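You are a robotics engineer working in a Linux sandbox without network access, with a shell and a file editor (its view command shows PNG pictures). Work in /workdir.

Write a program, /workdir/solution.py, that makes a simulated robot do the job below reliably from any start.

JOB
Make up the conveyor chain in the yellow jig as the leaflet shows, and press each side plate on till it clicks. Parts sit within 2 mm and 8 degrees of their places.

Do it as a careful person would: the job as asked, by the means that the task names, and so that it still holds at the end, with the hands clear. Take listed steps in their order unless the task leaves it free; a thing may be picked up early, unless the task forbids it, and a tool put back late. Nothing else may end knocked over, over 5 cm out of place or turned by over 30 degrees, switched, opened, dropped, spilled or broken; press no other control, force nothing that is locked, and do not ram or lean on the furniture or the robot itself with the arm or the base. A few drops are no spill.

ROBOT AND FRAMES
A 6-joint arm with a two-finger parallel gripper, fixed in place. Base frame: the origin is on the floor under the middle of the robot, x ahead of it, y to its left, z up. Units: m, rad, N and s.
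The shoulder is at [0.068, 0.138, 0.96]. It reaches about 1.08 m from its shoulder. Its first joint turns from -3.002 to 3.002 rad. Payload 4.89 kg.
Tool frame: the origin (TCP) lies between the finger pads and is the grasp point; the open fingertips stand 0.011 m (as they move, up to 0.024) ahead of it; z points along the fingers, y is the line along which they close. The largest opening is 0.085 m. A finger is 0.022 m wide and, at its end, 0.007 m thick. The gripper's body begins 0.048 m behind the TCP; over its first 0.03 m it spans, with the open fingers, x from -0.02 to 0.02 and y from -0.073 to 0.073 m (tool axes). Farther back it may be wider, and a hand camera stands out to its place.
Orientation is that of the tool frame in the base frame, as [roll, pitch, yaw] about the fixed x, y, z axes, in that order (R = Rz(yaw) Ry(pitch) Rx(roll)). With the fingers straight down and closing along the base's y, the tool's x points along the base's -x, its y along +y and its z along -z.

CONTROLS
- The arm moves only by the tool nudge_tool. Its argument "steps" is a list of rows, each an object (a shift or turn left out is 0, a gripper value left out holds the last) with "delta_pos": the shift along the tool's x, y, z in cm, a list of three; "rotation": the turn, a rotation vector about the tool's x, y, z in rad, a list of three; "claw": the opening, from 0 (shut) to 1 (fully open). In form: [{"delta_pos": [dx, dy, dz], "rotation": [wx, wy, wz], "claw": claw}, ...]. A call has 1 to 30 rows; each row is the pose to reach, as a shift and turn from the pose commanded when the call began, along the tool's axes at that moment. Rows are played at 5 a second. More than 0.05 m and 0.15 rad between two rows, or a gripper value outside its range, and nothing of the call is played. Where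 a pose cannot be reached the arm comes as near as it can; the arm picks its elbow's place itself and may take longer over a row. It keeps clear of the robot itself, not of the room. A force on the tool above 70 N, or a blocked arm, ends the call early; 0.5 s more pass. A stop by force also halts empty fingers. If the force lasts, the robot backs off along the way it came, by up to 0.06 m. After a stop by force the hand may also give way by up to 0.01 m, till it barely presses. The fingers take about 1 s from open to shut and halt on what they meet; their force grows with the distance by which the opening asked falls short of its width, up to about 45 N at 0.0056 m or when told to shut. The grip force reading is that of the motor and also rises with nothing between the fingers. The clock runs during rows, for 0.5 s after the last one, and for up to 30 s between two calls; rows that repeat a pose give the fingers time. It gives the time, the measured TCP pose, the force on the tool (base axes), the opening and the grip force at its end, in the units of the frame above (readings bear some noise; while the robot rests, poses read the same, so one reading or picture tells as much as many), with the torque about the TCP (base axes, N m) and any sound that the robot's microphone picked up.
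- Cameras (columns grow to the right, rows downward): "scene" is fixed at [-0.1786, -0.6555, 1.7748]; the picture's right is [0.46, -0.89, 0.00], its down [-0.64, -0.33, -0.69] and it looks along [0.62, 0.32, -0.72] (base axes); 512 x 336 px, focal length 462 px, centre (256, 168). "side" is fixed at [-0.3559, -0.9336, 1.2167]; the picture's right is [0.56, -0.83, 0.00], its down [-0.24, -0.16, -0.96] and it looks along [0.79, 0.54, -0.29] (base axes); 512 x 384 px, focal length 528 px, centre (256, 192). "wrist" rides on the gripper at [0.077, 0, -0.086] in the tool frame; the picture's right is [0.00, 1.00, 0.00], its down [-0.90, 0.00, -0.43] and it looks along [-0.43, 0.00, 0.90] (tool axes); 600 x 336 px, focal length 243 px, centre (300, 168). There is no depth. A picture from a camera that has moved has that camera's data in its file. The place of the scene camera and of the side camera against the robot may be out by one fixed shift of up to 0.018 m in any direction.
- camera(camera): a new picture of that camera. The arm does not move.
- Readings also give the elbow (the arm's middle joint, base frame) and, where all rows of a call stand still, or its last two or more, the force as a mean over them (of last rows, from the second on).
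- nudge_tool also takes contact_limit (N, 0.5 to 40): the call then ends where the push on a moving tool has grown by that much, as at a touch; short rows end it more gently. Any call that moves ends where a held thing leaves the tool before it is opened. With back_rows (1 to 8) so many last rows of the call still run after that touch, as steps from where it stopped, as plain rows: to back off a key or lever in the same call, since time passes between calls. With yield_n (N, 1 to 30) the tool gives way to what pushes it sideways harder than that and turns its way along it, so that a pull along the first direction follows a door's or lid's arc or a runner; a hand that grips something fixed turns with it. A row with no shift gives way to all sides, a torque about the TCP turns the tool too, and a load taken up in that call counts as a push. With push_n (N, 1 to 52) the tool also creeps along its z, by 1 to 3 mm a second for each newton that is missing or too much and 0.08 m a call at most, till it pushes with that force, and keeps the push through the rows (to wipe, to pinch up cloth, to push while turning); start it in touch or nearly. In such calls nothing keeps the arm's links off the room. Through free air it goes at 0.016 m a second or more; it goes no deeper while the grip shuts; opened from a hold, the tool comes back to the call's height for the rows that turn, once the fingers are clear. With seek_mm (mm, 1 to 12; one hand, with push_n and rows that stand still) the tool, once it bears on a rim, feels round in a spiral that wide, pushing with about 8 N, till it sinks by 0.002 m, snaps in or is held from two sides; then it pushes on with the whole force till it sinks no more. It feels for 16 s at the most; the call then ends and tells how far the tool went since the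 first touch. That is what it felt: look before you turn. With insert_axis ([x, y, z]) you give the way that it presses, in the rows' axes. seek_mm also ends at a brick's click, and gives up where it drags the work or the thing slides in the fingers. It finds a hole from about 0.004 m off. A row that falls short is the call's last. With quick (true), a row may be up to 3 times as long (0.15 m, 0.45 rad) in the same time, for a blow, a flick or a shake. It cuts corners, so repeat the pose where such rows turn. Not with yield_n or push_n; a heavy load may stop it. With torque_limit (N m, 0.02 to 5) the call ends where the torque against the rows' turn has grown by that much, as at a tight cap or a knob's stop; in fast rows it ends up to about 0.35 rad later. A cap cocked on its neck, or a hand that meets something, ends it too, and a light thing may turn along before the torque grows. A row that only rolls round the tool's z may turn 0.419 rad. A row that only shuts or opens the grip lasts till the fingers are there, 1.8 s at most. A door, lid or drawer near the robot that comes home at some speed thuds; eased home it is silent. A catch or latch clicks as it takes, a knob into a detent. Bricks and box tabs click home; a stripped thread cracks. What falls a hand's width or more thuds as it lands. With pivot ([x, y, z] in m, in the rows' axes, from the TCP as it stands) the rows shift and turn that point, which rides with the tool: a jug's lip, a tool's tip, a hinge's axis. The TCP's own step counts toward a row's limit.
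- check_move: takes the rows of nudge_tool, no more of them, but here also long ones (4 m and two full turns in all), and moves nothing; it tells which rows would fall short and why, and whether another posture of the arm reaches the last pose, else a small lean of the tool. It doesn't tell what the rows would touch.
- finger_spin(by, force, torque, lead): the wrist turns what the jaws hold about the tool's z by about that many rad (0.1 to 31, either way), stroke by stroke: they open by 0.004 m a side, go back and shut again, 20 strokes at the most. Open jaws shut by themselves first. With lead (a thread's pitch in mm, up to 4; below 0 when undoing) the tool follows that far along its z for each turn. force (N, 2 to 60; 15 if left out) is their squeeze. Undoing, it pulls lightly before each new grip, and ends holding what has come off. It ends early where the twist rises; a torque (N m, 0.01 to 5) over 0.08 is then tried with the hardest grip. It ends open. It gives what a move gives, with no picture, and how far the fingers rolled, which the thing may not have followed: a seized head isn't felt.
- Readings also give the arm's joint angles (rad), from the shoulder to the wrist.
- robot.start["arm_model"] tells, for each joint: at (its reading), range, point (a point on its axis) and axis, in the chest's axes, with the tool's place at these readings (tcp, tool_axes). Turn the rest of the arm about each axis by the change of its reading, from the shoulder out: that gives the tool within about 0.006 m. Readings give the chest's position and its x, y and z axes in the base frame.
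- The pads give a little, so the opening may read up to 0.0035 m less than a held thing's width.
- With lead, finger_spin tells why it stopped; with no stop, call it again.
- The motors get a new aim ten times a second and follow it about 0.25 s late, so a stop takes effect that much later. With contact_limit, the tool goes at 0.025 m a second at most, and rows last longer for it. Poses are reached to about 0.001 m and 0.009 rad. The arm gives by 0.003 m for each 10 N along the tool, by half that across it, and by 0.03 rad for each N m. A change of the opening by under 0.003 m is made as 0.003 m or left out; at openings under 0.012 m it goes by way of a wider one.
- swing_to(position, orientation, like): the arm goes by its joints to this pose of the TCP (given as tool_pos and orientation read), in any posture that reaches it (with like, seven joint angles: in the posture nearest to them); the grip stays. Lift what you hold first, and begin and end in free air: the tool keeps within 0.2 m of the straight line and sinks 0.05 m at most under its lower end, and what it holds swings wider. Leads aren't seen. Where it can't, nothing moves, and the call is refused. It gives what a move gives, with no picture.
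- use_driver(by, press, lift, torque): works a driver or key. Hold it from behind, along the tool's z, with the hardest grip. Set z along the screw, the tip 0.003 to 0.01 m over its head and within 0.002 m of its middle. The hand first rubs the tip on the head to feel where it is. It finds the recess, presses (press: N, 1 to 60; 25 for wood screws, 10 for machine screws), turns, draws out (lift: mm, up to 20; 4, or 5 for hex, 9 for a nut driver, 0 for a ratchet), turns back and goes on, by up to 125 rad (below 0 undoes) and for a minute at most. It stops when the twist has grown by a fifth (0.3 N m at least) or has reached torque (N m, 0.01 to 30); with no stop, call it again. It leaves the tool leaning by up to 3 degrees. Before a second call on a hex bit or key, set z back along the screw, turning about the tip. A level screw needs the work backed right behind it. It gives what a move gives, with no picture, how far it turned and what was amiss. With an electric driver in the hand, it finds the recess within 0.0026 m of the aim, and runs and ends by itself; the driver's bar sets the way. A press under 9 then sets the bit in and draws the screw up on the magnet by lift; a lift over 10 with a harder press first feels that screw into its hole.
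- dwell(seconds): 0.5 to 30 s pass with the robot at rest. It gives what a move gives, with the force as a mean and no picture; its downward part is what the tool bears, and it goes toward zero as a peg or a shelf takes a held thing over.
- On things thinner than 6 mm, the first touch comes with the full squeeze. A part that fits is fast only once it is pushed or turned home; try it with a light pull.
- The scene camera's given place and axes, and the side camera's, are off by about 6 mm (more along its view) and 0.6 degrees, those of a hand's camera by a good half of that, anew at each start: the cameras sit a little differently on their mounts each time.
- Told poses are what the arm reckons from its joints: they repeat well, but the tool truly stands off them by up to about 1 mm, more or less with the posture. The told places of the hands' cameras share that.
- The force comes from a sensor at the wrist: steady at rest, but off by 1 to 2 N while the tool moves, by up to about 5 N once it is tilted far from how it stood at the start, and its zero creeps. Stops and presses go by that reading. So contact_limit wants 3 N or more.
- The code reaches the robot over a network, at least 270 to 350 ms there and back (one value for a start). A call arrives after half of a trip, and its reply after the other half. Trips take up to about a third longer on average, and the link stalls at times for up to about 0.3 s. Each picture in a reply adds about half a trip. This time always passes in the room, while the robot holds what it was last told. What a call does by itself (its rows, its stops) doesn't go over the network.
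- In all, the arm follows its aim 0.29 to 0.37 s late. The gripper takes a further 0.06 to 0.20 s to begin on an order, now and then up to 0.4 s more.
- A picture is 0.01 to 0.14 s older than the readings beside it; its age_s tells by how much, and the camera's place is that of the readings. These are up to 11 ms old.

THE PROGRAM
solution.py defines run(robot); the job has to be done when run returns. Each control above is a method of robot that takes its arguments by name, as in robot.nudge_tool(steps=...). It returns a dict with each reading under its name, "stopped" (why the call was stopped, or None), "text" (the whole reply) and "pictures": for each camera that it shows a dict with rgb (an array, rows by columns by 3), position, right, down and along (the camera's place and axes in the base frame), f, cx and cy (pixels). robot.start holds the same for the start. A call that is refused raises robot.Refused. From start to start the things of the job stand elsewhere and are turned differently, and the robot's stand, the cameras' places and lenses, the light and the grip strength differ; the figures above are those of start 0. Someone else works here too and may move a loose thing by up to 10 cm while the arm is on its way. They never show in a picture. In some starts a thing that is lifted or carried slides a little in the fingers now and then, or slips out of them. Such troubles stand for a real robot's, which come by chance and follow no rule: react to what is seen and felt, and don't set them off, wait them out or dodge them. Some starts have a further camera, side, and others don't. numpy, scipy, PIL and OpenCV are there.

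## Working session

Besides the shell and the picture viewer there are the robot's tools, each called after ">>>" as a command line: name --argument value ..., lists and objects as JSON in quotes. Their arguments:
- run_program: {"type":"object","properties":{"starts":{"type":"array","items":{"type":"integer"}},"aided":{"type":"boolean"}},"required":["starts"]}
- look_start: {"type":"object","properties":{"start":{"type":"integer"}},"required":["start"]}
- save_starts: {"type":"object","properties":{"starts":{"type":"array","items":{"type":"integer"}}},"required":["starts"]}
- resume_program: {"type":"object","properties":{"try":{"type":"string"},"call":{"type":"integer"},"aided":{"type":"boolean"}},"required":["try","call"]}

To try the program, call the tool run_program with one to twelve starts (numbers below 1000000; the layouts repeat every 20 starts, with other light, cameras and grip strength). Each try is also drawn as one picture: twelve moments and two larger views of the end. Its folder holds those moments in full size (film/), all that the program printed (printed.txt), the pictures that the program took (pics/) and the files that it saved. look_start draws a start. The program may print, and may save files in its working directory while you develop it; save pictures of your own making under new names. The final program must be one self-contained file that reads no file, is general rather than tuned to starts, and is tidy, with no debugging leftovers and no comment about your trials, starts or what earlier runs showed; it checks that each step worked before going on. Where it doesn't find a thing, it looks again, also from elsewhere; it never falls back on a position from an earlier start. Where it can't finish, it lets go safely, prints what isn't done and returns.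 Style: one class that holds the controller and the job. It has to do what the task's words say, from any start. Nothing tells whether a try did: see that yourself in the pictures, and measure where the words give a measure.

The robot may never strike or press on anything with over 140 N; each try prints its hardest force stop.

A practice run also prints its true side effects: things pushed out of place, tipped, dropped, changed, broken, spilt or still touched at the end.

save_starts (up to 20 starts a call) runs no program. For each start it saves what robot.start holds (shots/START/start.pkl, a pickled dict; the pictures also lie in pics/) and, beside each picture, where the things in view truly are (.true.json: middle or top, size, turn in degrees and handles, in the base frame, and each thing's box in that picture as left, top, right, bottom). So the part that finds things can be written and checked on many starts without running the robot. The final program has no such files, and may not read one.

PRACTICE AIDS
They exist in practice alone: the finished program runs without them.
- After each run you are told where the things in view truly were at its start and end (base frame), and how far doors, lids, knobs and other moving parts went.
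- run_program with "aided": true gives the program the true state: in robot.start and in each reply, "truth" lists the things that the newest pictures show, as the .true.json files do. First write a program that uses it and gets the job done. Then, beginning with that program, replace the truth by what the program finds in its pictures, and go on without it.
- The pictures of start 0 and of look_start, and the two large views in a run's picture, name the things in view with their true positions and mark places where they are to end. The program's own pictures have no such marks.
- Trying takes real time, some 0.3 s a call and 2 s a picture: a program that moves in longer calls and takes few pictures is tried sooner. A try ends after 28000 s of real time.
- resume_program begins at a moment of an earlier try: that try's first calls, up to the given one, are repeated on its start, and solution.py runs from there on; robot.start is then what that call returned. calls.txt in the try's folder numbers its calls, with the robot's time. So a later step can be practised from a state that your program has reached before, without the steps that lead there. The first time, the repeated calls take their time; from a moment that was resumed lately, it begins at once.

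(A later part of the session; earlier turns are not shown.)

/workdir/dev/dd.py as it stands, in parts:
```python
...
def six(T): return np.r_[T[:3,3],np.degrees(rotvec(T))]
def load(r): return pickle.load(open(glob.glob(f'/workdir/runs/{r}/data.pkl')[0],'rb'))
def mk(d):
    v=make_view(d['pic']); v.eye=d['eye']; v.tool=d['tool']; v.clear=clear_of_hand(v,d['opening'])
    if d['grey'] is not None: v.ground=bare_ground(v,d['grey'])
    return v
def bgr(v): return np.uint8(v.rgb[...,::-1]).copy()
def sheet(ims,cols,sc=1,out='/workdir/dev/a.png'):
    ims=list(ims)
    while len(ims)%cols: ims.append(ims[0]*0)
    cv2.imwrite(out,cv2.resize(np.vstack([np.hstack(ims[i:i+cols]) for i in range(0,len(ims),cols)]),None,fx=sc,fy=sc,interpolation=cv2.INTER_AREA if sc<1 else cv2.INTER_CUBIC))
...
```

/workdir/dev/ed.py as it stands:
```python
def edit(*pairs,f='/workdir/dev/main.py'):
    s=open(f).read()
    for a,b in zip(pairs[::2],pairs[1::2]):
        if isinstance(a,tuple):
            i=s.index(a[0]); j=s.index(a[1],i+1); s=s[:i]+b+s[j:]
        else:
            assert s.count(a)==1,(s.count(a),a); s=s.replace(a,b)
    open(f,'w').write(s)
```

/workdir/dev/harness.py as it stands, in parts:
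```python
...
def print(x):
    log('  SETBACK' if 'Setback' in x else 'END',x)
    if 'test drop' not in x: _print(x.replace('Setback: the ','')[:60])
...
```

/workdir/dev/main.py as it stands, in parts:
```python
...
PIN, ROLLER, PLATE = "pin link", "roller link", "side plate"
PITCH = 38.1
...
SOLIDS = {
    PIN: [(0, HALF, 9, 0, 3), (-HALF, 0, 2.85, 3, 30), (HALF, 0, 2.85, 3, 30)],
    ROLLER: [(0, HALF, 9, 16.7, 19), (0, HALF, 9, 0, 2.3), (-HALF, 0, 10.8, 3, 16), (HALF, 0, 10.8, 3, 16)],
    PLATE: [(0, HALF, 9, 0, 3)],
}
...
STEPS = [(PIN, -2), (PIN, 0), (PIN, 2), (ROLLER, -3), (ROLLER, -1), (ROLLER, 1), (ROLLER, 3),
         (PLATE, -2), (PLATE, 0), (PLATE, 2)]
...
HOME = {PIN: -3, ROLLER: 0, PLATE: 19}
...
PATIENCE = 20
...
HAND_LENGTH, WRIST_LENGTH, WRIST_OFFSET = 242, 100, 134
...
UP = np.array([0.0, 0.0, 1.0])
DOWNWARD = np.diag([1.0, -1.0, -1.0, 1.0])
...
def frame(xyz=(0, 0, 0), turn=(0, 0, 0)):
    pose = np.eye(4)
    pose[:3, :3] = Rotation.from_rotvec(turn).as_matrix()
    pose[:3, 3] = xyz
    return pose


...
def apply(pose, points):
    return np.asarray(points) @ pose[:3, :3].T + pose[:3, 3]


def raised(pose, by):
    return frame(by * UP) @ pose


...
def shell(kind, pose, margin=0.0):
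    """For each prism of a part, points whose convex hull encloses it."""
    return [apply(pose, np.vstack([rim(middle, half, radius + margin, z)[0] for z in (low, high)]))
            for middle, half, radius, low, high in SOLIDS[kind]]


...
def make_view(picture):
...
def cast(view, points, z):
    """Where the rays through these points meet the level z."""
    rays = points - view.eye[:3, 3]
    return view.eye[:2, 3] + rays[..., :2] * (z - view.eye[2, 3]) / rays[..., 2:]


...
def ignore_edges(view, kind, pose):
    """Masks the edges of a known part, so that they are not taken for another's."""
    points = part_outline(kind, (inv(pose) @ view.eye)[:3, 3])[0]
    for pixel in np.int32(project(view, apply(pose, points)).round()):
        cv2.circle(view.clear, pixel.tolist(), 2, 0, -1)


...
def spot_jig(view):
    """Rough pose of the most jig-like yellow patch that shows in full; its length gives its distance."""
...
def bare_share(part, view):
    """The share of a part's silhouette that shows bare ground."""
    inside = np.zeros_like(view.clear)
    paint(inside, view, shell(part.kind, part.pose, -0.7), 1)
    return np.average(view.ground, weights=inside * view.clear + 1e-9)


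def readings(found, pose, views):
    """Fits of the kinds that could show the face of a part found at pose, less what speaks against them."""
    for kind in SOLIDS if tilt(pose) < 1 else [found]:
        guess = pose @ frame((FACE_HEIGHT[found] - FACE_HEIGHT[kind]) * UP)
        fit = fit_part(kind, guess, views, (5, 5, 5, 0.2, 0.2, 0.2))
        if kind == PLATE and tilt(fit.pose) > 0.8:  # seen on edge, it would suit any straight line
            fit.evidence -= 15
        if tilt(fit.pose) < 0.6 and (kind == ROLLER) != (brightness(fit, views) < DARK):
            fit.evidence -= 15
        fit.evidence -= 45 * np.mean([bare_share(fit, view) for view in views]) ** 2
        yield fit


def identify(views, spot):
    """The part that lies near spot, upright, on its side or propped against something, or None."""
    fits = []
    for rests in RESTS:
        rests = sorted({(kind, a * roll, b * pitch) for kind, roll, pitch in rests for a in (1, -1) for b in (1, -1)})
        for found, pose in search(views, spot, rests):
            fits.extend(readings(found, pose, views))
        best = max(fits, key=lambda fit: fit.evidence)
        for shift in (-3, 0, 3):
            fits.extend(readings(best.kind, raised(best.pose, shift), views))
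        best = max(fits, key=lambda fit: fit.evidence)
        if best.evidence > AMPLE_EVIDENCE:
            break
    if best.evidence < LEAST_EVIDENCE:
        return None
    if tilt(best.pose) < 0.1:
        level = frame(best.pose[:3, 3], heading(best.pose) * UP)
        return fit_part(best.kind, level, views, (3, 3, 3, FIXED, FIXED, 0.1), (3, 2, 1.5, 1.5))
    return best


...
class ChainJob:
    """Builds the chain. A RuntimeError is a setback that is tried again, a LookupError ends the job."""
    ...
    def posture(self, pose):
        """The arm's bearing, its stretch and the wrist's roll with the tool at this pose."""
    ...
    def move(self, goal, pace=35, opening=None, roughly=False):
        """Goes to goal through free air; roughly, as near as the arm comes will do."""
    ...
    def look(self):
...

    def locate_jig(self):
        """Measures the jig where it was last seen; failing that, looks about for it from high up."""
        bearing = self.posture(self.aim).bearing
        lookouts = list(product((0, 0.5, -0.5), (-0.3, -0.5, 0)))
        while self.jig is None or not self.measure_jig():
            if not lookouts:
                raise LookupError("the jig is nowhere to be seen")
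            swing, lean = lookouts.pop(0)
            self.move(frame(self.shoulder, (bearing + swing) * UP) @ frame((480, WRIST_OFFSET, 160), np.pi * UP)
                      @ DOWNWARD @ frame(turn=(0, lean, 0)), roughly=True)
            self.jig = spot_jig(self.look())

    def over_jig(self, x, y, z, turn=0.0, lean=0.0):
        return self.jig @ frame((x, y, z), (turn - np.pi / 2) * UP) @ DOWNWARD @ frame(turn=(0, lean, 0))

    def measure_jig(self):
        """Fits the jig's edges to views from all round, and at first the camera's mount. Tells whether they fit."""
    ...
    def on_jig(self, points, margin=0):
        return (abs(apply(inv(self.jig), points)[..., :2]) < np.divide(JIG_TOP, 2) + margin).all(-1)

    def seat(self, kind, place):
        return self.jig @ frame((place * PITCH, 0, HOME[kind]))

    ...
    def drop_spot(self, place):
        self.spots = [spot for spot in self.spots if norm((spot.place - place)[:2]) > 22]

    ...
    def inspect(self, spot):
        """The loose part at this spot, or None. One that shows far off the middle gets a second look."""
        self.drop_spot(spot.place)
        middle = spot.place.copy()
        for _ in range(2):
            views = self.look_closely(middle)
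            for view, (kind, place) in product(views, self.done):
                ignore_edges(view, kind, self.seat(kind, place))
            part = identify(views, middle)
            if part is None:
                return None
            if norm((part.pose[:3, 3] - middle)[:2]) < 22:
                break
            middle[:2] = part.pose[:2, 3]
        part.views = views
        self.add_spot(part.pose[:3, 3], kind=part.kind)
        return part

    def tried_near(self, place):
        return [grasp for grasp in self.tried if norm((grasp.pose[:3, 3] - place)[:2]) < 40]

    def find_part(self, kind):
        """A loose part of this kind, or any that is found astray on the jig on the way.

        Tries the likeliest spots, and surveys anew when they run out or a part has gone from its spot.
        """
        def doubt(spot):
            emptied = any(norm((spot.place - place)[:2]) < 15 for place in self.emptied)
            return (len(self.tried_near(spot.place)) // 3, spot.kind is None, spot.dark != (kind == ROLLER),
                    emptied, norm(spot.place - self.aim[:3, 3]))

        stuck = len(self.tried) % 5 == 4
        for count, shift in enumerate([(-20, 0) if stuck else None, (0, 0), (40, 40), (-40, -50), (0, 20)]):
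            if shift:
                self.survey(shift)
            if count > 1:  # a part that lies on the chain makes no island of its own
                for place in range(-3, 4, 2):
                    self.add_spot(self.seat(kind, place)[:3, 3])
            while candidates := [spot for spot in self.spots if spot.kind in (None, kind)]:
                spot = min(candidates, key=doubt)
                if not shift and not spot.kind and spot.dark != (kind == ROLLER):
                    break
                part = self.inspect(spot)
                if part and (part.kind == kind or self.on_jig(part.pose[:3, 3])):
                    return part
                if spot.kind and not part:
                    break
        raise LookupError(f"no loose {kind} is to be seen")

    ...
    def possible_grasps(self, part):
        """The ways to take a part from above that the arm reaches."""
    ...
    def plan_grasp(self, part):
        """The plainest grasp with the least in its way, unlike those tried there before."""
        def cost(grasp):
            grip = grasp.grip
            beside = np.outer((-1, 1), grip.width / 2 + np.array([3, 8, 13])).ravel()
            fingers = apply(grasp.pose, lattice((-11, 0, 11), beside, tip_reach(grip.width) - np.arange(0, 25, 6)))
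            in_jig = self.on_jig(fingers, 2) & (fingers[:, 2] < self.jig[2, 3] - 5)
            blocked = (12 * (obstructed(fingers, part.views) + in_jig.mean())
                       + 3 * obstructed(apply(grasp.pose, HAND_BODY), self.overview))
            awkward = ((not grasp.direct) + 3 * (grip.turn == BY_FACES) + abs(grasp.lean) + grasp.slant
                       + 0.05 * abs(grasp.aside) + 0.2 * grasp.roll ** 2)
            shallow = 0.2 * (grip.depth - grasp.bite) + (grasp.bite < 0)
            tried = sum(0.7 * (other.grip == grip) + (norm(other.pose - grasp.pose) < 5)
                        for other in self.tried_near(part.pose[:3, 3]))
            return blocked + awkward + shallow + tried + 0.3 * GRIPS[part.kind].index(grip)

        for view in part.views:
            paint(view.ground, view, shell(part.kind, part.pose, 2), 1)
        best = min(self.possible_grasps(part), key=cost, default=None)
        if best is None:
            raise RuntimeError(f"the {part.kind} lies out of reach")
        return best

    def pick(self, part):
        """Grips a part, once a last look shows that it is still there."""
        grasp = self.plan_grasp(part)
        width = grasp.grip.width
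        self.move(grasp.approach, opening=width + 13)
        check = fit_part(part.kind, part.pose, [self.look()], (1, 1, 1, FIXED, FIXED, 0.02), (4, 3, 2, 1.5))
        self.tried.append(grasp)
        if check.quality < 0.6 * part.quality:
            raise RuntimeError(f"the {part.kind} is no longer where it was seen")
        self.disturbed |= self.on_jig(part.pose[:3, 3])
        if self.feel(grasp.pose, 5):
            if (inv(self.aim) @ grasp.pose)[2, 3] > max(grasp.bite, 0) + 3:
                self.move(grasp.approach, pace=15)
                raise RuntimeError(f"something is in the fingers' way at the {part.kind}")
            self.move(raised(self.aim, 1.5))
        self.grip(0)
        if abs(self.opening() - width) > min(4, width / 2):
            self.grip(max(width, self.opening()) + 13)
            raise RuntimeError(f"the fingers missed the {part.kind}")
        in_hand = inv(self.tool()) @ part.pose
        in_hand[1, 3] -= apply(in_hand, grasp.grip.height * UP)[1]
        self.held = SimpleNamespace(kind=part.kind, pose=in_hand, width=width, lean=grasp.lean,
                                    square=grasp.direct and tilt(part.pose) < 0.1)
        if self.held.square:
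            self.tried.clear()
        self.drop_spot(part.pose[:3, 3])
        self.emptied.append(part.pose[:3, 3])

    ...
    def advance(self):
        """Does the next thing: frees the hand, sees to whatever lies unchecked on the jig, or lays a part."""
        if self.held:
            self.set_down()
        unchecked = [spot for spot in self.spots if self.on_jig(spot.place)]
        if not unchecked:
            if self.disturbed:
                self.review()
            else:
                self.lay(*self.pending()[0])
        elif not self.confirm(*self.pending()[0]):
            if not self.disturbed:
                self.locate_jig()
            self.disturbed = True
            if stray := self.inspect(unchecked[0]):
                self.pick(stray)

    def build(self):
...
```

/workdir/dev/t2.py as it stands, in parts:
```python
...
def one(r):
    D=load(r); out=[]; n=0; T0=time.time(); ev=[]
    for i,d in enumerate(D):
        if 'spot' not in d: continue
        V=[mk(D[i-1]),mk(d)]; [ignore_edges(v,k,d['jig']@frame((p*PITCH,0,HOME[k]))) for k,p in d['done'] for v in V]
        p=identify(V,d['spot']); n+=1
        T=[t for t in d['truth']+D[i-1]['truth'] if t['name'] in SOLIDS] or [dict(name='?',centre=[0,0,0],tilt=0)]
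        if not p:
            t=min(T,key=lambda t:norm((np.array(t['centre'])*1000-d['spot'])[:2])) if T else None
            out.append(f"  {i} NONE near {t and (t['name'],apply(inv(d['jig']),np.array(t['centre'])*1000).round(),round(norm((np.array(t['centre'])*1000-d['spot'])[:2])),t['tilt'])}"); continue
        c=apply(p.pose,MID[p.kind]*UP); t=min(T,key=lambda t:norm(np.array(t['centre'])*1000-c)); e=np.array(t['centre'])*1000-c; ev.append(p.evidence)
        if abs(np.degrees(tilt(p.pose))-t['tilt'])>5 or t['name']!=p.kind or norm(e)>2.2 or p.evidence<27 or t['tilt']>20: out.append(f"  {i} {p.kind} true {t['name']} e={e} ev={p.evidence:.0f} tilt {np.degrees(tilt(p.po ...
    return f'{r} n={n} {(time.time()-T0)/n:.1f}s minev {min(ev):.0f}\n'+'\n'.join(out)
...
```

```bash
cd /workdir/dev && cp main.py main_v3.py && cat > q.py <<'E'
from ed import edit
edit(
("    def locate_jig(self):","    def over_jig"),
'''    def lookouts(self):
        """High poses: where the arm stands, then over the place that the scene camera is aimed at, and beside it."""
        scene = make_view(self.robot.start["pictures"]["scene"])
        middle = cast(scene, apply(scene.eye, UP), self.shoulder[2] - 200)
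        bearing = self.posture(frame((*middle, 0)) @ DOWNWARD).bearing
        stations = product(bearing + np.array([0, 0.3, -0.3, -0.6, 0, 0.6]), (480, 600))
        for turn, radius in [(self.posture(self.aim).bearing, 520), *stations]:
            yield (frame(self.shoulder, turn * UP) @ frame((radius, WRIST_OFFSET, 160), np.pi * UP)
                   @ DOWNWARD @ frame(turn=(0, -0.2 * (radius > 550), 0)))

    def locate_jig(self):
        """Measures the jig where it was last seen; failing that, looks about for it."""
        if self.jig is not None and self.measure_jig():
            return
        for pose in self.lookouts():
            self.move(pose, roughly=True)
            self.jig = spot_jig(self.look())
            if self.jig is not None and self.measure_jig():
                return
        raise LookupError("the jig is nowhere to be seen")

''',
"def readings(found, pose, views):","def readings(found, pose, views, floor):",
'''        fit.evidence -= 45 * np.mean([bare_share(fit, view) for view in views]) ** 2
''','''        fit.evidence -= 45 * np.mean([bare_share(fit, view) for view in views]) ** 2
        points = np.vstack(shell(kind, fit.pose))
        fit.evidence -= 3 * max((floor(points) - points[:, 2]).max() - 4, 0)
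''',
'''def identify(views, spot):
    """The part that lies near spot, upright, on its side or propped against something, or None."""''',
'''def identify(views, spot, floor):
    """The part that lies near spot, upright, toppled or propped, or None. floor gives the least height at points."""''',
"readings(found, pose, views))","readings(found, pose, views, floor))",
"raised(best.pose, shift), views))","raised(best.pose, shift), views, floor))",
'''    def seat(self, kind, place):''','''    def floor(self, points):
        return np.where(self.on_jig(points, -3), self.jig[2, 3] + HOME[PIN], self.bench_level)

    def seat(self, kind, place):''',
'''        """The loose part at this spot, or None. One that shows far off the middle gets a second look."""''',
'''        """The part that can be taken at this spot, or None. One that shows far off the middle gets a second look."""''',
"identify(views, middle)","identify(views, middle, self.floor)",
'''        part.views = views
''','''        if not any(self.possible_grasps(part)):
            return None
        part.views = views
''',
("        best = min(self.possible_grasps(part), key=cost, default=None)","    def pick"),
'''        return min(self.possible_grasps(part), key=cost)

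''',
'no loose {kind} is to be seen"','no loose {kind} is to be seen within reach"',
'''            if stray := self.inspect(unchecked[0]):
                self.pick(stray)
''','''            if len(self.tried_near(unchecked[0].place)) > PATIENCE / 2:
                self.drop_spot(unchecked[0].place)
            elif stray := self.inspect(unchecked[0]):
                self.pick(stray)
''')
edit("p=identify(V,d['spot'])","p=identify(V,d['spot'],flo(d))",f='t2.py')
open('dd.py','a').write('''def flo(d):
    c=ChainJob.__new__(ChainJob); c.jig=d['jig']; c.bench_level=c.jig[2,3]-18; return c.floor
''')
E
python q.py && cat > t3.py <<'E'
# identify on empty jig places using sits-views
from dd import *
import sys,multiprocessing as mp
cv2.setNumThreads(1)
def one(r):
    D=load(r); out=[]; i=0; n=0
    while i<len(D)-1:
        d=D[i]
        if d['tag']=='sits' and D[i+1]['tag']=='sits':
            T=[(t['name'],apply(inv(d['jig']),np.array(t['centre'])*1000)) for t in d['truth']+D[i+1]['truth'] if t['name'] in SOLIDS]
            done=[(k,p) for k,p in STEPS if any(k==a and norm(c[:2]-(p*PITCH,0))<4 for a,c in T)]
            done=list(set(done)|set(d['done']))
            V=[mk(d),mk(D[i+1])]; [ignore_edges(v,k,d['jig']@frame((p*PITCH,0,HOME[k]))) for k,p in done for v in V]
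            x=apply(inv(d['jig']),d['tool'][:3,3])[0]
            if len(done) in (0,1,2,4,7,8) and n<7:
                n+=1
                s=apply(d['jig'],(x+(45 if done else 0),0,6)); p=identify(V,s,flo(d))
                out.append(f"{i}:{len(done)} "+(f"{p.kind} {p.evidence:.0f} {six(inv(d['jig'])@p.pose).round()}" if p else '-'))
            i+=1
        i+=1
    return r+' '+'; '.join(out)
if __name__=='__main__':
    for s in mp.Pool(2).imap(one,sys.argv[1:]): print(s)
E
time OMP_NUM_THREADS=1 python t3.py 022_start5{0,1,4,5,6,7,8,9}
```

```text
022_start50 24:1 -; 36:2 -; 54:4 -; 75:7 -; 81:8 -
022_start51 27:1 -; 33:2 -; 51:4 -; 69:7 -; 75:8 -
022_start54 29:1 -; 35:2 -; 53:4 -; 71:7 -; 77:8 -
022_start55 29:1 -; 35:2 -; 53:4 -; 71:7 -; 77:8 -
022_start56 24:1 -; 30:2 -; 93:4 -; 117:7 -; 123:8 -
022_start57 25:0 -; 39:0 -; 43:0 -; 47:0 -; 51:0 -; 55:0 -; 59:0 -
022_start58 32:1 -; 38:2 -; 59:4 -; 77:7 -; 83:8 -
022_start59 24:1 -; 30:2 -; 48:4 -; 106:7 -; 112:8 -
real	3m16.357s
user	6m5.933s
sys	0m0.681s
```

```bash
cd /workdir/dev && ls ../runs | tr '\n' ' '; time OMP_NUM_THREADS=1 python t2.py 022_start56 022_start59 021_start48 020_start50; cat main.py harness.py > ../solution.py
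```

```text
002_start1 003_start2 004_start16 004_start17 004_start4 004_start7 005_start14 005_start16 005_start17 005_start4 006_start4 007_start3 008_start20 008_start21 008_start25 008_start27 008_start29 008_start30 008_start34 008_start35 009_start30 009_start37 010_start30 011_start34 011_start40 011_start41 011_start42 011_start43 011_start44 011_start46 011_start48 012_start40 012_start41 012_start42 012_start48 013_start40 013_start41 013_start42 013_start48 014_start105 014_start109 014_start111 015_start40 015_start41 015_start42 015_start48 016_start40 017_start40 017_start50 017_start52 017_start53 018_start50 020_start50 021_start48 022_start50 022_start51 022_start54 022_start55 022_start56 022_start57 022_start58 022_start59 022_start56 n=24 1.6s minev 54
  48 NONE near ('roller link', array([117., -92.,  -8.]), 70, 0)
  65 NONE near ('roller link', array([-286., -132.,    5.]), 73, 90)
  76 roller link true roller link e=[-0.2  -0.9  -0.27] ev=81 tilt 90/90
  84 roller link true ? e=[-543.61  372.48 -749.66] ev=68 tilt 0/0
  87 roller link true ? e=[-543.69  372.69 -749.29] ev=66 tilt 0/0
  90 roller link true ? e=[-509.03  324.17 -749.76] ev=76 tilt 0/0
  105 roller link true roller link e=[-1.16  0.61  0.01] ev=84 tilt 91/90
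022_start59 n=17 1.7s minev 46
  74 NONE near ('pin link', array([-1., -1., 12.]), 40, 0)
  83 roller link true ? e=[-395.3  -370.63 -749.41] ev=74 tilt 0/0
  86 NONE near ('roller link', array([ -71., -100.,   -8.]), 68, 180)
  103 roller link true roller link e=[-1.   -0.68  0.57] ev=70 tilt 0/180multiprocessing.pool.RemoteTraceback: 
"""
Traceback (most recent call last):
  File "/workdir/dev/t2.py", line 7, in one
    D=load(r); out=[]; n=0; T0=time.time(); ev=[]
  File "/workdir/dev/dd.py", line 5, in load
    def load(r): return pickle.load(open(glob.glob(f'/workdir/runs/{r}/data.pkl')[0],'rb'))
                                         ~~~~~~~~~~~~~~~~~~~~~~~~~~~~~~~~~~~~~~~~^^^
IndexError: list index out of range
"""

The above exception was the direct cause of the following exception:

Traceback (most recent call last):
  File "/workdir/dev/t2.py", line 20, in <module>
    for s in mp.Pool(2).imap(one,sys.argv[1:]): print(s.rstrip())
             ~~~~~~~~~~~~~~~^^^^^^^^^^^^^^^^^^
IndexError: list index out of range

real	0m40.076s
user	1m8.567s
sys	0m0.373s
```

>>> run_program --starts '[57,58,70,64,62,76]' --aided true

```text
start 57: the program ran to its end; ended at 656 s after 341 calls; force stops 0; side effects: none; picture: runs/023_start57/film.png
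truly, at the start (base frame, m): chain jig middle [0.474, 0.445, 0.757], turned -45.0 degrees; pin link middle [0.198, 0.571, 0.775], turned -51.0 degrees; pin link middle [0.265, 0.624, 0.775], turned -51.0 degrees; pin link middle [0.331, 0.677, 0.775], turned -51.0 degrees; roller link middle [0.119, 0.711, 0.757], turned -4.0 degrees; roller link middle [0.24, 0.726, 0.762], turned -51.0 degrees; roller link middle [0.495, 0.16, 0.75], turned 146.0 degrees; roller link middle [0.737, 0.204, 0.762], turned -46.0 degrees; side plate middle [0.578, 0.181, 0.766], turned -46.0 degrees; side plate middle [0.639, 0.24, 0.766], turned -46.0 degrees; side plate middle [0.699, 0.3, 0.766], turned -46.0 degrees; parts board middle [0.236, 0.659, 0.75], turned -51.0 degrees
truly, at the end (base frame, m): chain jig middle [0.474, 0.445, 0.757], turned -45.0 degrees; pin link middle [0.42, 0.499, 0.77], turned -45.0 degrees; pin link middle [0.528, 0.392, 0.77], turned -45.0 degrees; pin link middle [0.474, 0.446, 0.77], turned -45.0 degrees; roller link middle [0.555, 0.365, 0.768], turned 134.0 degrees; roller link middle [0.447, 0.473, 0.768], turned 136.0 degrees; roller link middle [0.393, 0.526, 0.768], turned -45.0 degrees; roller link middle [0.501, 0.419, 0.768], turned -45.0 degrees; side plate middle [0.528, 0.392, 0.779], turned -45.0 degrees; side plate middle [0.42, 0.499, 0.779], turned -45.0 degrees; side plate middle [0.474, 0.446, 0.779], turned -45.0 degrees; parts board middle [0.671, 0.208, 0.752], turned -46.0 degrees; chain leaflet middle [0.709, 0.657, 0.873], turned -60.0 degrees
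roller link slipped out of the fingers.
roller link slipped out of the fingers.
roller link slipped out of the fingers.
The chain is made up and all side plates clicked.

start 58: the program ran to its end; ended at 697 s after 373 calls; force stops 0; side effects: none; picture: runs/023_start58/film.png
truly, at the start (base frame, m): chain jig middle [0.474, 0.446, 0.757], turned -45.0 degrees; pin link middle [0.219, 0.554, 0.775], turned -45.0 degrees; pin link middle [0.28, 0.614, 0.775], turned -45.0 degrees; pin link middle [0.34, 0.673, 0.775], turned -45.0 degrees; roller link middle [0.103, 0.633, 0.762], turned -82.0 degrees; roller link middle [0.245, 0.713, 0.762], turned -45.0 degrees; roller link middle [0.652, 0.393, 0.75], turned 177.0 degrees; roller link middle [0.727, 0.208, 0.762], turned -42.0 degrees; side plate middle [0.57, 0.176, 0.766], turned -42.0 degrees; side plate middle [0.627, 0.239, 0.766], turned -42.0 degrees; side plate middle [0.684, 0.301, 0.766], turned -42.0 degrees; parts board middle [0.248, 0.646, 0.75], turned -45.0 degrees
truly, at the end (base frame, m): chain jig middle [0.474, 0.446, 0.757], turned -45.0 degrees; pin link middle [0.42, 0.499, 0.77], turned -45.0 degrees; pin link middle [0.474, 0.446, 0.77], turned -45.0 degrees; pin link middle [0.528, 0.392, 0.77], turned -45.0 degrees; roller link middle [0.501, 0.419, 0.768], turned 135.0 degrees; roller link middle [0.447, 0.473, 0.768], turned 137.0 degrees; roller link middle [0.393, 0.526, 0.768], turned -45.0 degrees; roller link middle [0.555, 0.365, 0.768], turned -46.0 degrees; side plate middle [0.528, 0.392, 0.779], turned -45.0 degrees; side plate middle [0.474, 0.446, 0.779], turned -45.0 degrees; side plate middle [0.42, 0.499, 0.779], turned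 -45.0 degrees; parts board middle [0.66, 0.208, 0.752], turned -42.0 degrees; chain leaflet middle [0.693, 0.668, 0.873], turned -54.0 degrees; parts board middle [0.248, 0.646, 0.75], turned -45.0 degrees
pin link slipped out of the fingers.
roller link slipped out of the fingers.
The chain is made up and all side plates clicked.

start 70: the program ran to its end; ended at 782 s after 402 calls; force stops 0; side effects: none; picture: runs/023_start70/film.png
truly, at the start (base frame, m): chain jig middle [0.403, 0.728, 0.757], turned -45.0 degrees; pin link middle [0.129, 0.82, 0.775], turned -52.0 degrees; pin link middle [0.196, 0.872, 0.775], turned -52.0 degrees; pin link middle [0.263, 0.924, 0.775], turned -52.0 degrees; roller link middle [0.204, 0.67, 0.75], turned -98.0 degrees; roller link middle [0.174, 0.975, 0.762], turned -52.0 degrees; roller link middle [0.471, 0.386, 0.75], turned -174.0 degrees; roller link middle [0.658, 0.495, 0.762], turned -45.0 degrees; side plate middle [0.498, 0.47, 0.766], turned -45.0 degrees; side plate middle [0.559, 0.53, 0.766], turned -45.0 degrees; side plate middle [0.619, 0.591, 0.766], turned -45.0 degrees
truly, at the end (base frame, m): chain jig middle [0.403, 0.728, 0.757], turned -45.0 degrees; pin link middle [0.349, 0.782, 0.77], turned -45.0 degrees; pin link middle [0.457, 0.675, 0.77], turned -45.0 degrees; pin link middle [0.403, 0.729, 0.77], turned -45.0 degrees; roller link middle [0.322, 0.809, 0.768], turned -44.0 degrees; roller link middle [0.376, 0.756, 0.768], turned 136.0 degrees; roller link middle [0.43, 0.702, 0.768], turned -45.0 degrees; roller link middle [0.484, 0.648, 0.768], turned 134.0 degrees; side plate middle [0.457, 0.675, 0.779], turned 135.0 degrees; side plate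 middle [0.349, 0.782, 0.779], turned 135.0 degrees; side plate middle [0.403, 0.729, 0.779], turned 135.0 degrees; parts board middle [0.59, 0.499, 0.752], turned -45.0 degrees; chain leaflet middle [0.618, 0.982, 0.873], turned -52.0 degrees; parts board middle [0.169, 0.908, 0.75], turned -52.0 degrees
pin link slipped out of the fingers.
The chain is made up and all side plates clicked.

start 64: the program ran to its end; ended at 586 s after 315 calls; force stops 0; side effects: none; picture: runs/023_start64/film.png
truly, at the start (base frame, m): chain jig middle [0.509, 0.339, 0.757], turned -45.0 degrees; pin link middle [0.247, 0.46, 0.775], turned -48.0 degrees; pin link middle [0.309, 0.518, 0.775], turned -48.0 degrees; pin link middle [0.372, 0.575, 0.775], turned -48.0 degrees; roller link middle [0.382, 0.331, 0.75], turned -14.0 degrees; roller link middle [0.278, 0.618, 0.762], turned -48.0 degrees; roller link middle [0.84, 0.195, 0.756], turned 27.0 degrees; roller link middle [0.77, 0.116, 0.762], turned -42.0 degrees; side plate middle [0.612, 0.082, 0.766], turned -42.0 degrees; side plate middle [0.669, 0.145, 0.766], turned -42.0 degrees; side plate middle [0.726, 0.209, 0.766], turned -42.0 degrees; parts board middle [0.279, 0.551, 0.75], turned -48.0 degrees
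truly, at the end (base frame, m): chain jig middle [0.509, 0.339, 0.757], turned -45.0 degrees; pin link middle [0.456, 0.394, 0.77], turned -45.0 degrees; pin link middle [0.51, 0.34, 0.77], turned -45.0 degrees; pin link middle [0.564, 0.286, 0.77], turned -45.0 degrees; roller link middle [0.429, 0.421, 0.768], turned -44.0 degrees; roller link middle [0.483, 0.367, 0.768], turned 135.0 degrees; roller link middle [0.59, 0.259, 0.768], turned -46.0 degrees; roller link middle [0.537, 0.313, 0.768], turned -45.0 degrees; side plate middle [0.564, 0.286, 0.779], turned -45.0 degrees; side plate middle [0.456, 0.394, 0.779], turned -45.0 degrees; side plate middle [0.51, 0.34, 0.779], turned -45.0 degrees; parts board middle [0.703, 0.115, 0.752], turned -42.0 degrees; chain leaflet middle [0.742, 0.533, 0.873], turned -35.0 degrees; parts board middle [0.279, 0.551, 0.75], turned -48.0 degrees
The chain is made up and all side plates clicked.

start 62: the program ran to its end; ended at 606 s after 318 calls; force stops 0; side effects: none; picture: runs/023_start62/film.png
truly, at the start (base frame, m): chain jig middle [0.474, 0.516, 0.757], turned -45.0 degrees; pin link middle [0.227, 0.618, 0.775], turned -40.0 degrees; pin link middle [0.281, 0.683, 0.775], turned -40.0 degrees; pin link middle [0.335, 0.749, 0.775], turned -40.0 degrees; roller link middle [0.309, 0.477, 0.75], turned 169.0 degrees; roller link middle [0.237, 0.778, 0.762], turned -40.0 degrees; roller link middle [0.761, 0.207, 0.75], turned -116.0 degrees; roller link middle [0.722, 0.27, 0.762], turned -53.0 degrees; side plate middle [0.561, 0.268, 0.766], turned -53.0 degrees; side plate middle [0.629, 0.319, 0.766], turned -53.0 degrees; side plate middle [0.697, 0.37, 0.766],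 turned -53.0 degrees; parts board middle [0.656, 0.283, 0.752], turned -53.0 degrees
truly, at the end (base frame, m): chain jig middle [0.474, 0.516, 0.757], turned -45.0 degrees; pin link middle [0.42, 0.571, 0.77], turned -45.0 degrees; pin link middle [0.474, 0.516, 0.77], turned -45.0 degrees; pin link middle [0.528, 0.463, 0.77], turned -45.0 degrees; roller link middle [0.393, 0.597, 0.768], turned -44.0 degrees; roller link middle [0.447, 0.544, 0.768], turned 135.0 degrees; roller link middle [0.555, 0.436, 0.768], turned 134.0 degrees; roller link middle [0.501, 0.49, 0.768], turned -44.0 degrees; side plate middle [0.474, 0.516, 0.779], turned -45.0 degrees; side plate middle [0.42, 0.571, 0.779], turned 135.0 degrees; side plate middle [0.528, 0.463, 0.779], turned -45.0 degrees; parts board middle [0.656, 0.283, 0.752], turned -53.0 degrees; chain leaflet middle [0.676, 0.74, 0.873], turned -36.0 degrees; parts board middle [0.247, 0.712, 0.75], turned -39.0 degrees
roller link slipped out of the fingers.
The chain is made up and all side plates clicked.

start 76: the program ran to its end; ended at 621 s after 337 calls; force stops 0; side effects: none; picture: runs/023_start76/film.png
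truly, at the start (base frame, m): chain jig middle [0.587, -0.403, 0.757], turned -135.0 degrees; pin link middle [0.686, -0.146, 0.775], turned -131.0 degrees; pin link middle [0.75, -0.202, 0.775], turned -131.0 degrees; pin link middle [0.814, -0.258, 0.775], turned -131.0 degrees; roller link middle [0.717, -0.054, 0.762], turned 3.0 degrees; roller link middle [0.846, -0.16, 0.762], turned -131.0 degrees; roller link middle [0.378, -0.455, 0.75], turned -74.0 degrees; roller link middle [0.322, -0.653, 0.762], turned -139.0 degrees; side plate middle [0.309, -0.492, 0.766], turned -139.0 degrees; side plate middle [0.364, -0.557, 0.766], turned -139.0 degrees; side plate middle [0.42, -0.621, 0.766], turned -139.0 degrees; parts board middle [0.33, -0.586, 0.752], turned -139.0 degrees
truly, at the end (base frame, m): chain jig middle [0.587, -0.403, 0.757], turned -135.0 degrees; pin link middle [0.641, -0.35, 0.77], turned -135.0 degrees; pin link middle [0.587, -0.404, 0.77], turned -135.0 degrees; pin link middle [0.533, -0.458, 0.77], turned -135.0 degrees; roller link middle [0.614, -0.377, 0.768], turned -135.0 degrees; roller link middle [0.56, -0.431, 0.768], turned 45.0 degrees; roller link middle [0.668, -0.323, 0.768], turned 46.0 degrees; roller link middle [0.506, -0.484, 0.768], turned -136.0 degrees; side plate middle [0.533, -0.458, 0.779], turned -135.0 degrees; side plate middle [0.641, -0.35, 0.779], turned 45.0 degrees; side plate middle [0.587, -0.404, 0.779], turned -135.0 degrees; parts board middle [0.33, -0.586, 0.752], turned -139.0 degrees; chain leaflet middle [0.84, -0.614, 0.873], turned -134.0 degrees; parts board middle [0.779, -0.168, 0.75], turned -131.0 degrees
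roller link is no longer where it was seen.
The chain is made up and all side plates clicked.
```

```bash
cd /workdir/dev && python rep.py 023; grep -c "short" ../runs/023*/dbg.txt
cat > q.py <<'E'
from dd import *
D=load('023_start76')
S=[d for d in D if d['tag']=='survey']
ims=[cv2.resize(bgr(mk(d))[::-1,::-1],None,fx=2,fy=2,interpolation=cv2.INTER_CUBIC) for d in (S[4],)]
sheet(ims,1)
E
python q.py; ls ../start0 ../start0/pics
```

```text
023_start57 jigq 0.91 spots 10.0 ev 45.24 chk 0.49 sit 0.68 nan snap [30, 15, 30]
     S | | | | !slipped | | WRONG#67 dn !slipped !slipped | | | | END The chain is made up and all side plates clicked.
023_start58 jigq 0.88 spots 10.0 ev 54.43 chk 0.72 sit 0.73 0.5 snap [15, 30, 30]
     S held#24T !slipped dn R0 | | | | !slipped | | | | | | END The chain is made up and all side plates clicked.
023_start62 jigq 0.94 spots 10.0 ev 54.9 chk 0.75 sit 0.77 nan snap [30, 30, 30]
     S | | | | !slipped | held#63T | | | | | END The chain is made up and all side plates clicked.
023_start64 jigq 0.97 spots 10.0 ev 43.79 chk 0.58 sit 0.69 nan snap [30, 30, 30]
     S | | | | | | t15 dn | | | | END The chain is made up and all side plates clicked.
023_start70 jigq 0.93 spots 10.0 ev 52.94 chk 0.73 sit 0.7 0.3 snap [30, 30, 15]
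     S | dn | !slipped 0 R0 S | | dn | | | | | | END The chain is made up and all side plates clicked.
023_start76 jigq 0.92 spots 10.0 ev 53.04 chk 0.02 sit 0.77 nan snap [30, 30, 30]
     S | | | | !longer 0 S | | | | | | END The chain is made up and all side plates clicked.
../runs/023_start57/dbg.txt:2
../runs/023_start58/dbg.txt:0
../runs/023_start62/dbg.txt:1
../runs/023_start64/dbg.txt:0
../runs/023_start70/dbg.txt:2
../runs/023_start76/dbg.txt:4
../start0:
pics

../start0/pics:
000_scene.json
000_scene.png
000_side.json
000_side.png
000_wrist.json
000_wrist.png
```

View /workdir/dev/a.png

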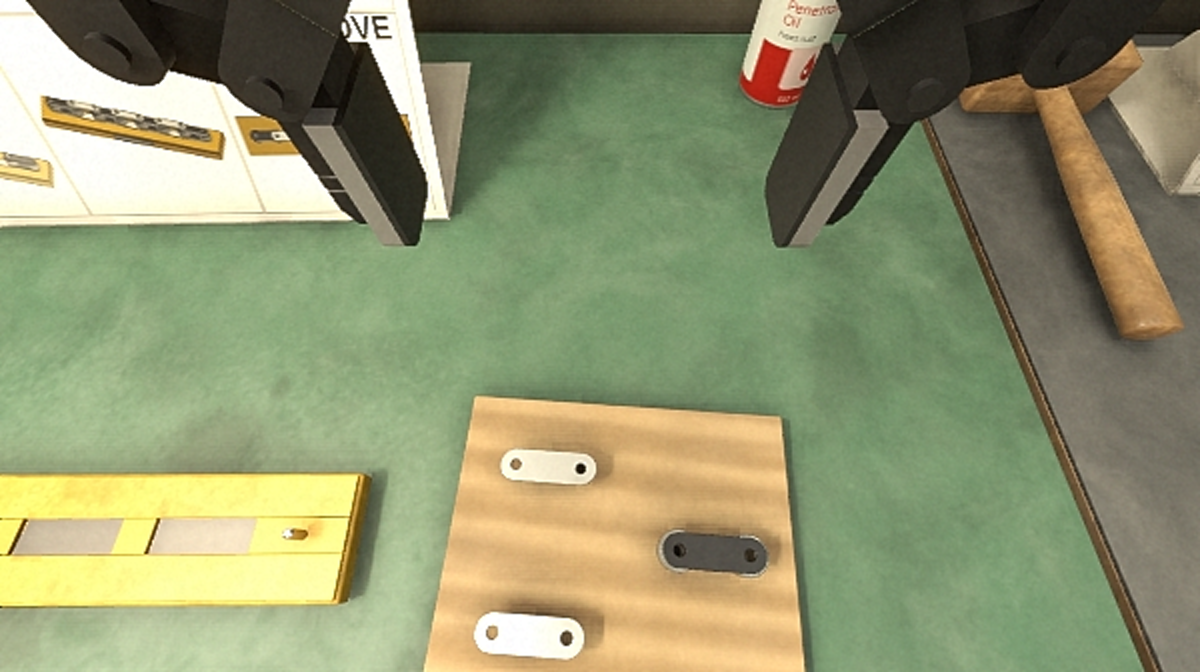

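View /workdir/runs/023_start57/film.png

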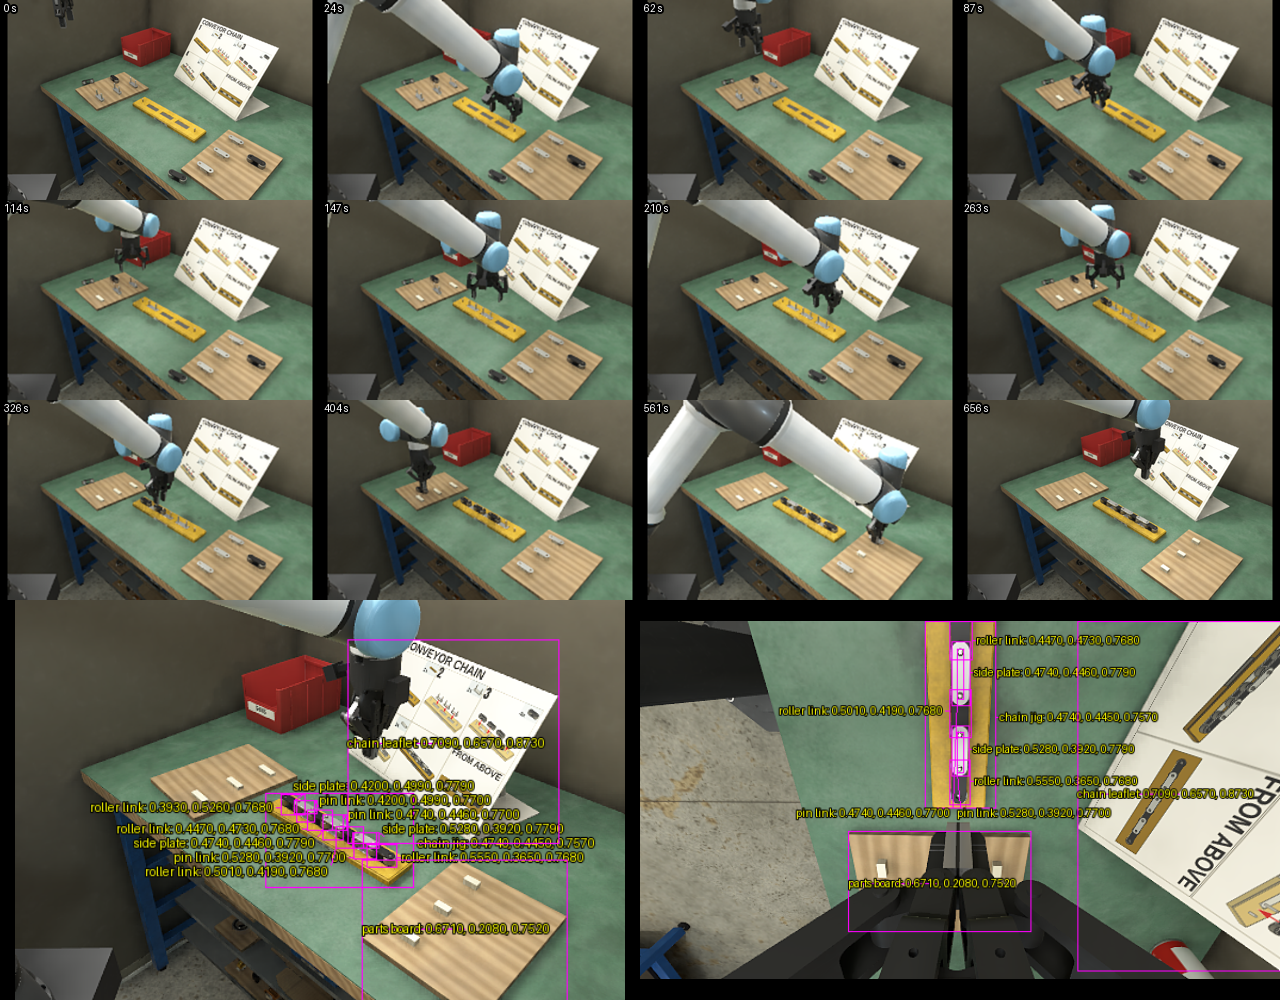

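```bash
cd /workdir/dev && grep -n -A22 "inspect 67" ../runs/023_start57/dbg.txt | cut -c1-210
```

```text
56:  inspect 67 [-439.  -64.] roller link [-436.5  -60.6  -12.5   -1.1  -14.    41. ] q 0.65 ev 45.24 br 0.21 TRUE rol d=[ 0.44 -1.35  3.06] yaw-0.9 tilt21
57-  grasp w 18 aside 0 lean 0.00 bite 8 roll 1.69 stretch 631.83
58-      call 397.50 {'contact_limit': 5} row 16: the force on the tool changed by as much as was asked; t None [-0.2, 0.8, 0.8] 
59-  pick check 0.49 [-1.03 -0.07  0.29] open 17.70
60-  SETDOWN
61-      call 404.50 {} row 8: the held thing left the tool; the commanded pose is now t None [-0.7, 0.8, 0.3] 
62-  SETBACK Setback: the roller link slipped out of the fingers.
63-  inspect 72 [-281.  -83.] roller link [-323.8  -65.1   -6.2   -0.     0.  -160.5] q 0.74 ev 64.09 br 0.37 TRUE rol d=[-1.07 -0.44  1.64] yaw0.4 tilt180
64-  grasp w 18 aside 0 lean 0.00 bite 8 roll 1.55 stretch 532.16
65-  pick check 0.68 [0.47 0.32 0.2 ] open 18.10
66-      call 433.30 {} row 1: the held thing left the tool; the commanded pose is now t None [-0.7, 0.7, 0.1] 
67-  SETBACK Setback: the roller link slipped out of the fingers.
68-  inspect 75 [-324.  -65.] roller link [-322.7  -56.5   -6.1   -0.     0.  -170.2] q 0.74 ev 65.01 br 0.37 
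69-  grasp w 18 aside 0 lean 0.00 bite 8 roll 1.39 stretch 538.99
70-  pick check 0.69 [ 0.18 -0.05  0.12] open 18.10
71-  held 77 True [ 1.17  0.16 -0.   -0.    0.    0.09] open 18.10 TRUE rol d=[-0.4   0.74  1.77] yaw-0.1 tilt180
72-  insert True [ 0.56  0.32 -0.16] [1.4, -0.8, 5.5]
73-  sits 79 True 0.72 [-0.68 -0.01 -0.08  0.91  0.59  0.2 ] TRUE rol d=[-0.18  0.28  1.47] yaw-0.1 tilt180
74-DONE roller link 3 485.40
75-  inspect 81 [261. -28.] side plate [261.6 -27.8   6.7   0.   -0.  179.4] q 0.94 ev 56.64 br 1.11 TRUE sid d=[-0.26 -0.34  0.78] yaw-0.5 tilt0
76-  grasp w 18 aside 0 lean 0.00 bite 5 roll -0.97 stretch 516.71
77-  pick check 0.95 [-0.25  0.04 -0.11] open 18.10
78-  held 83 True [ 0.32 -0.   -0.   -0.   -0.    0.31] open 18.10 TRUE sid d=[-1.21 -0.66 -0.04] yaw-0.2 tilt0
```

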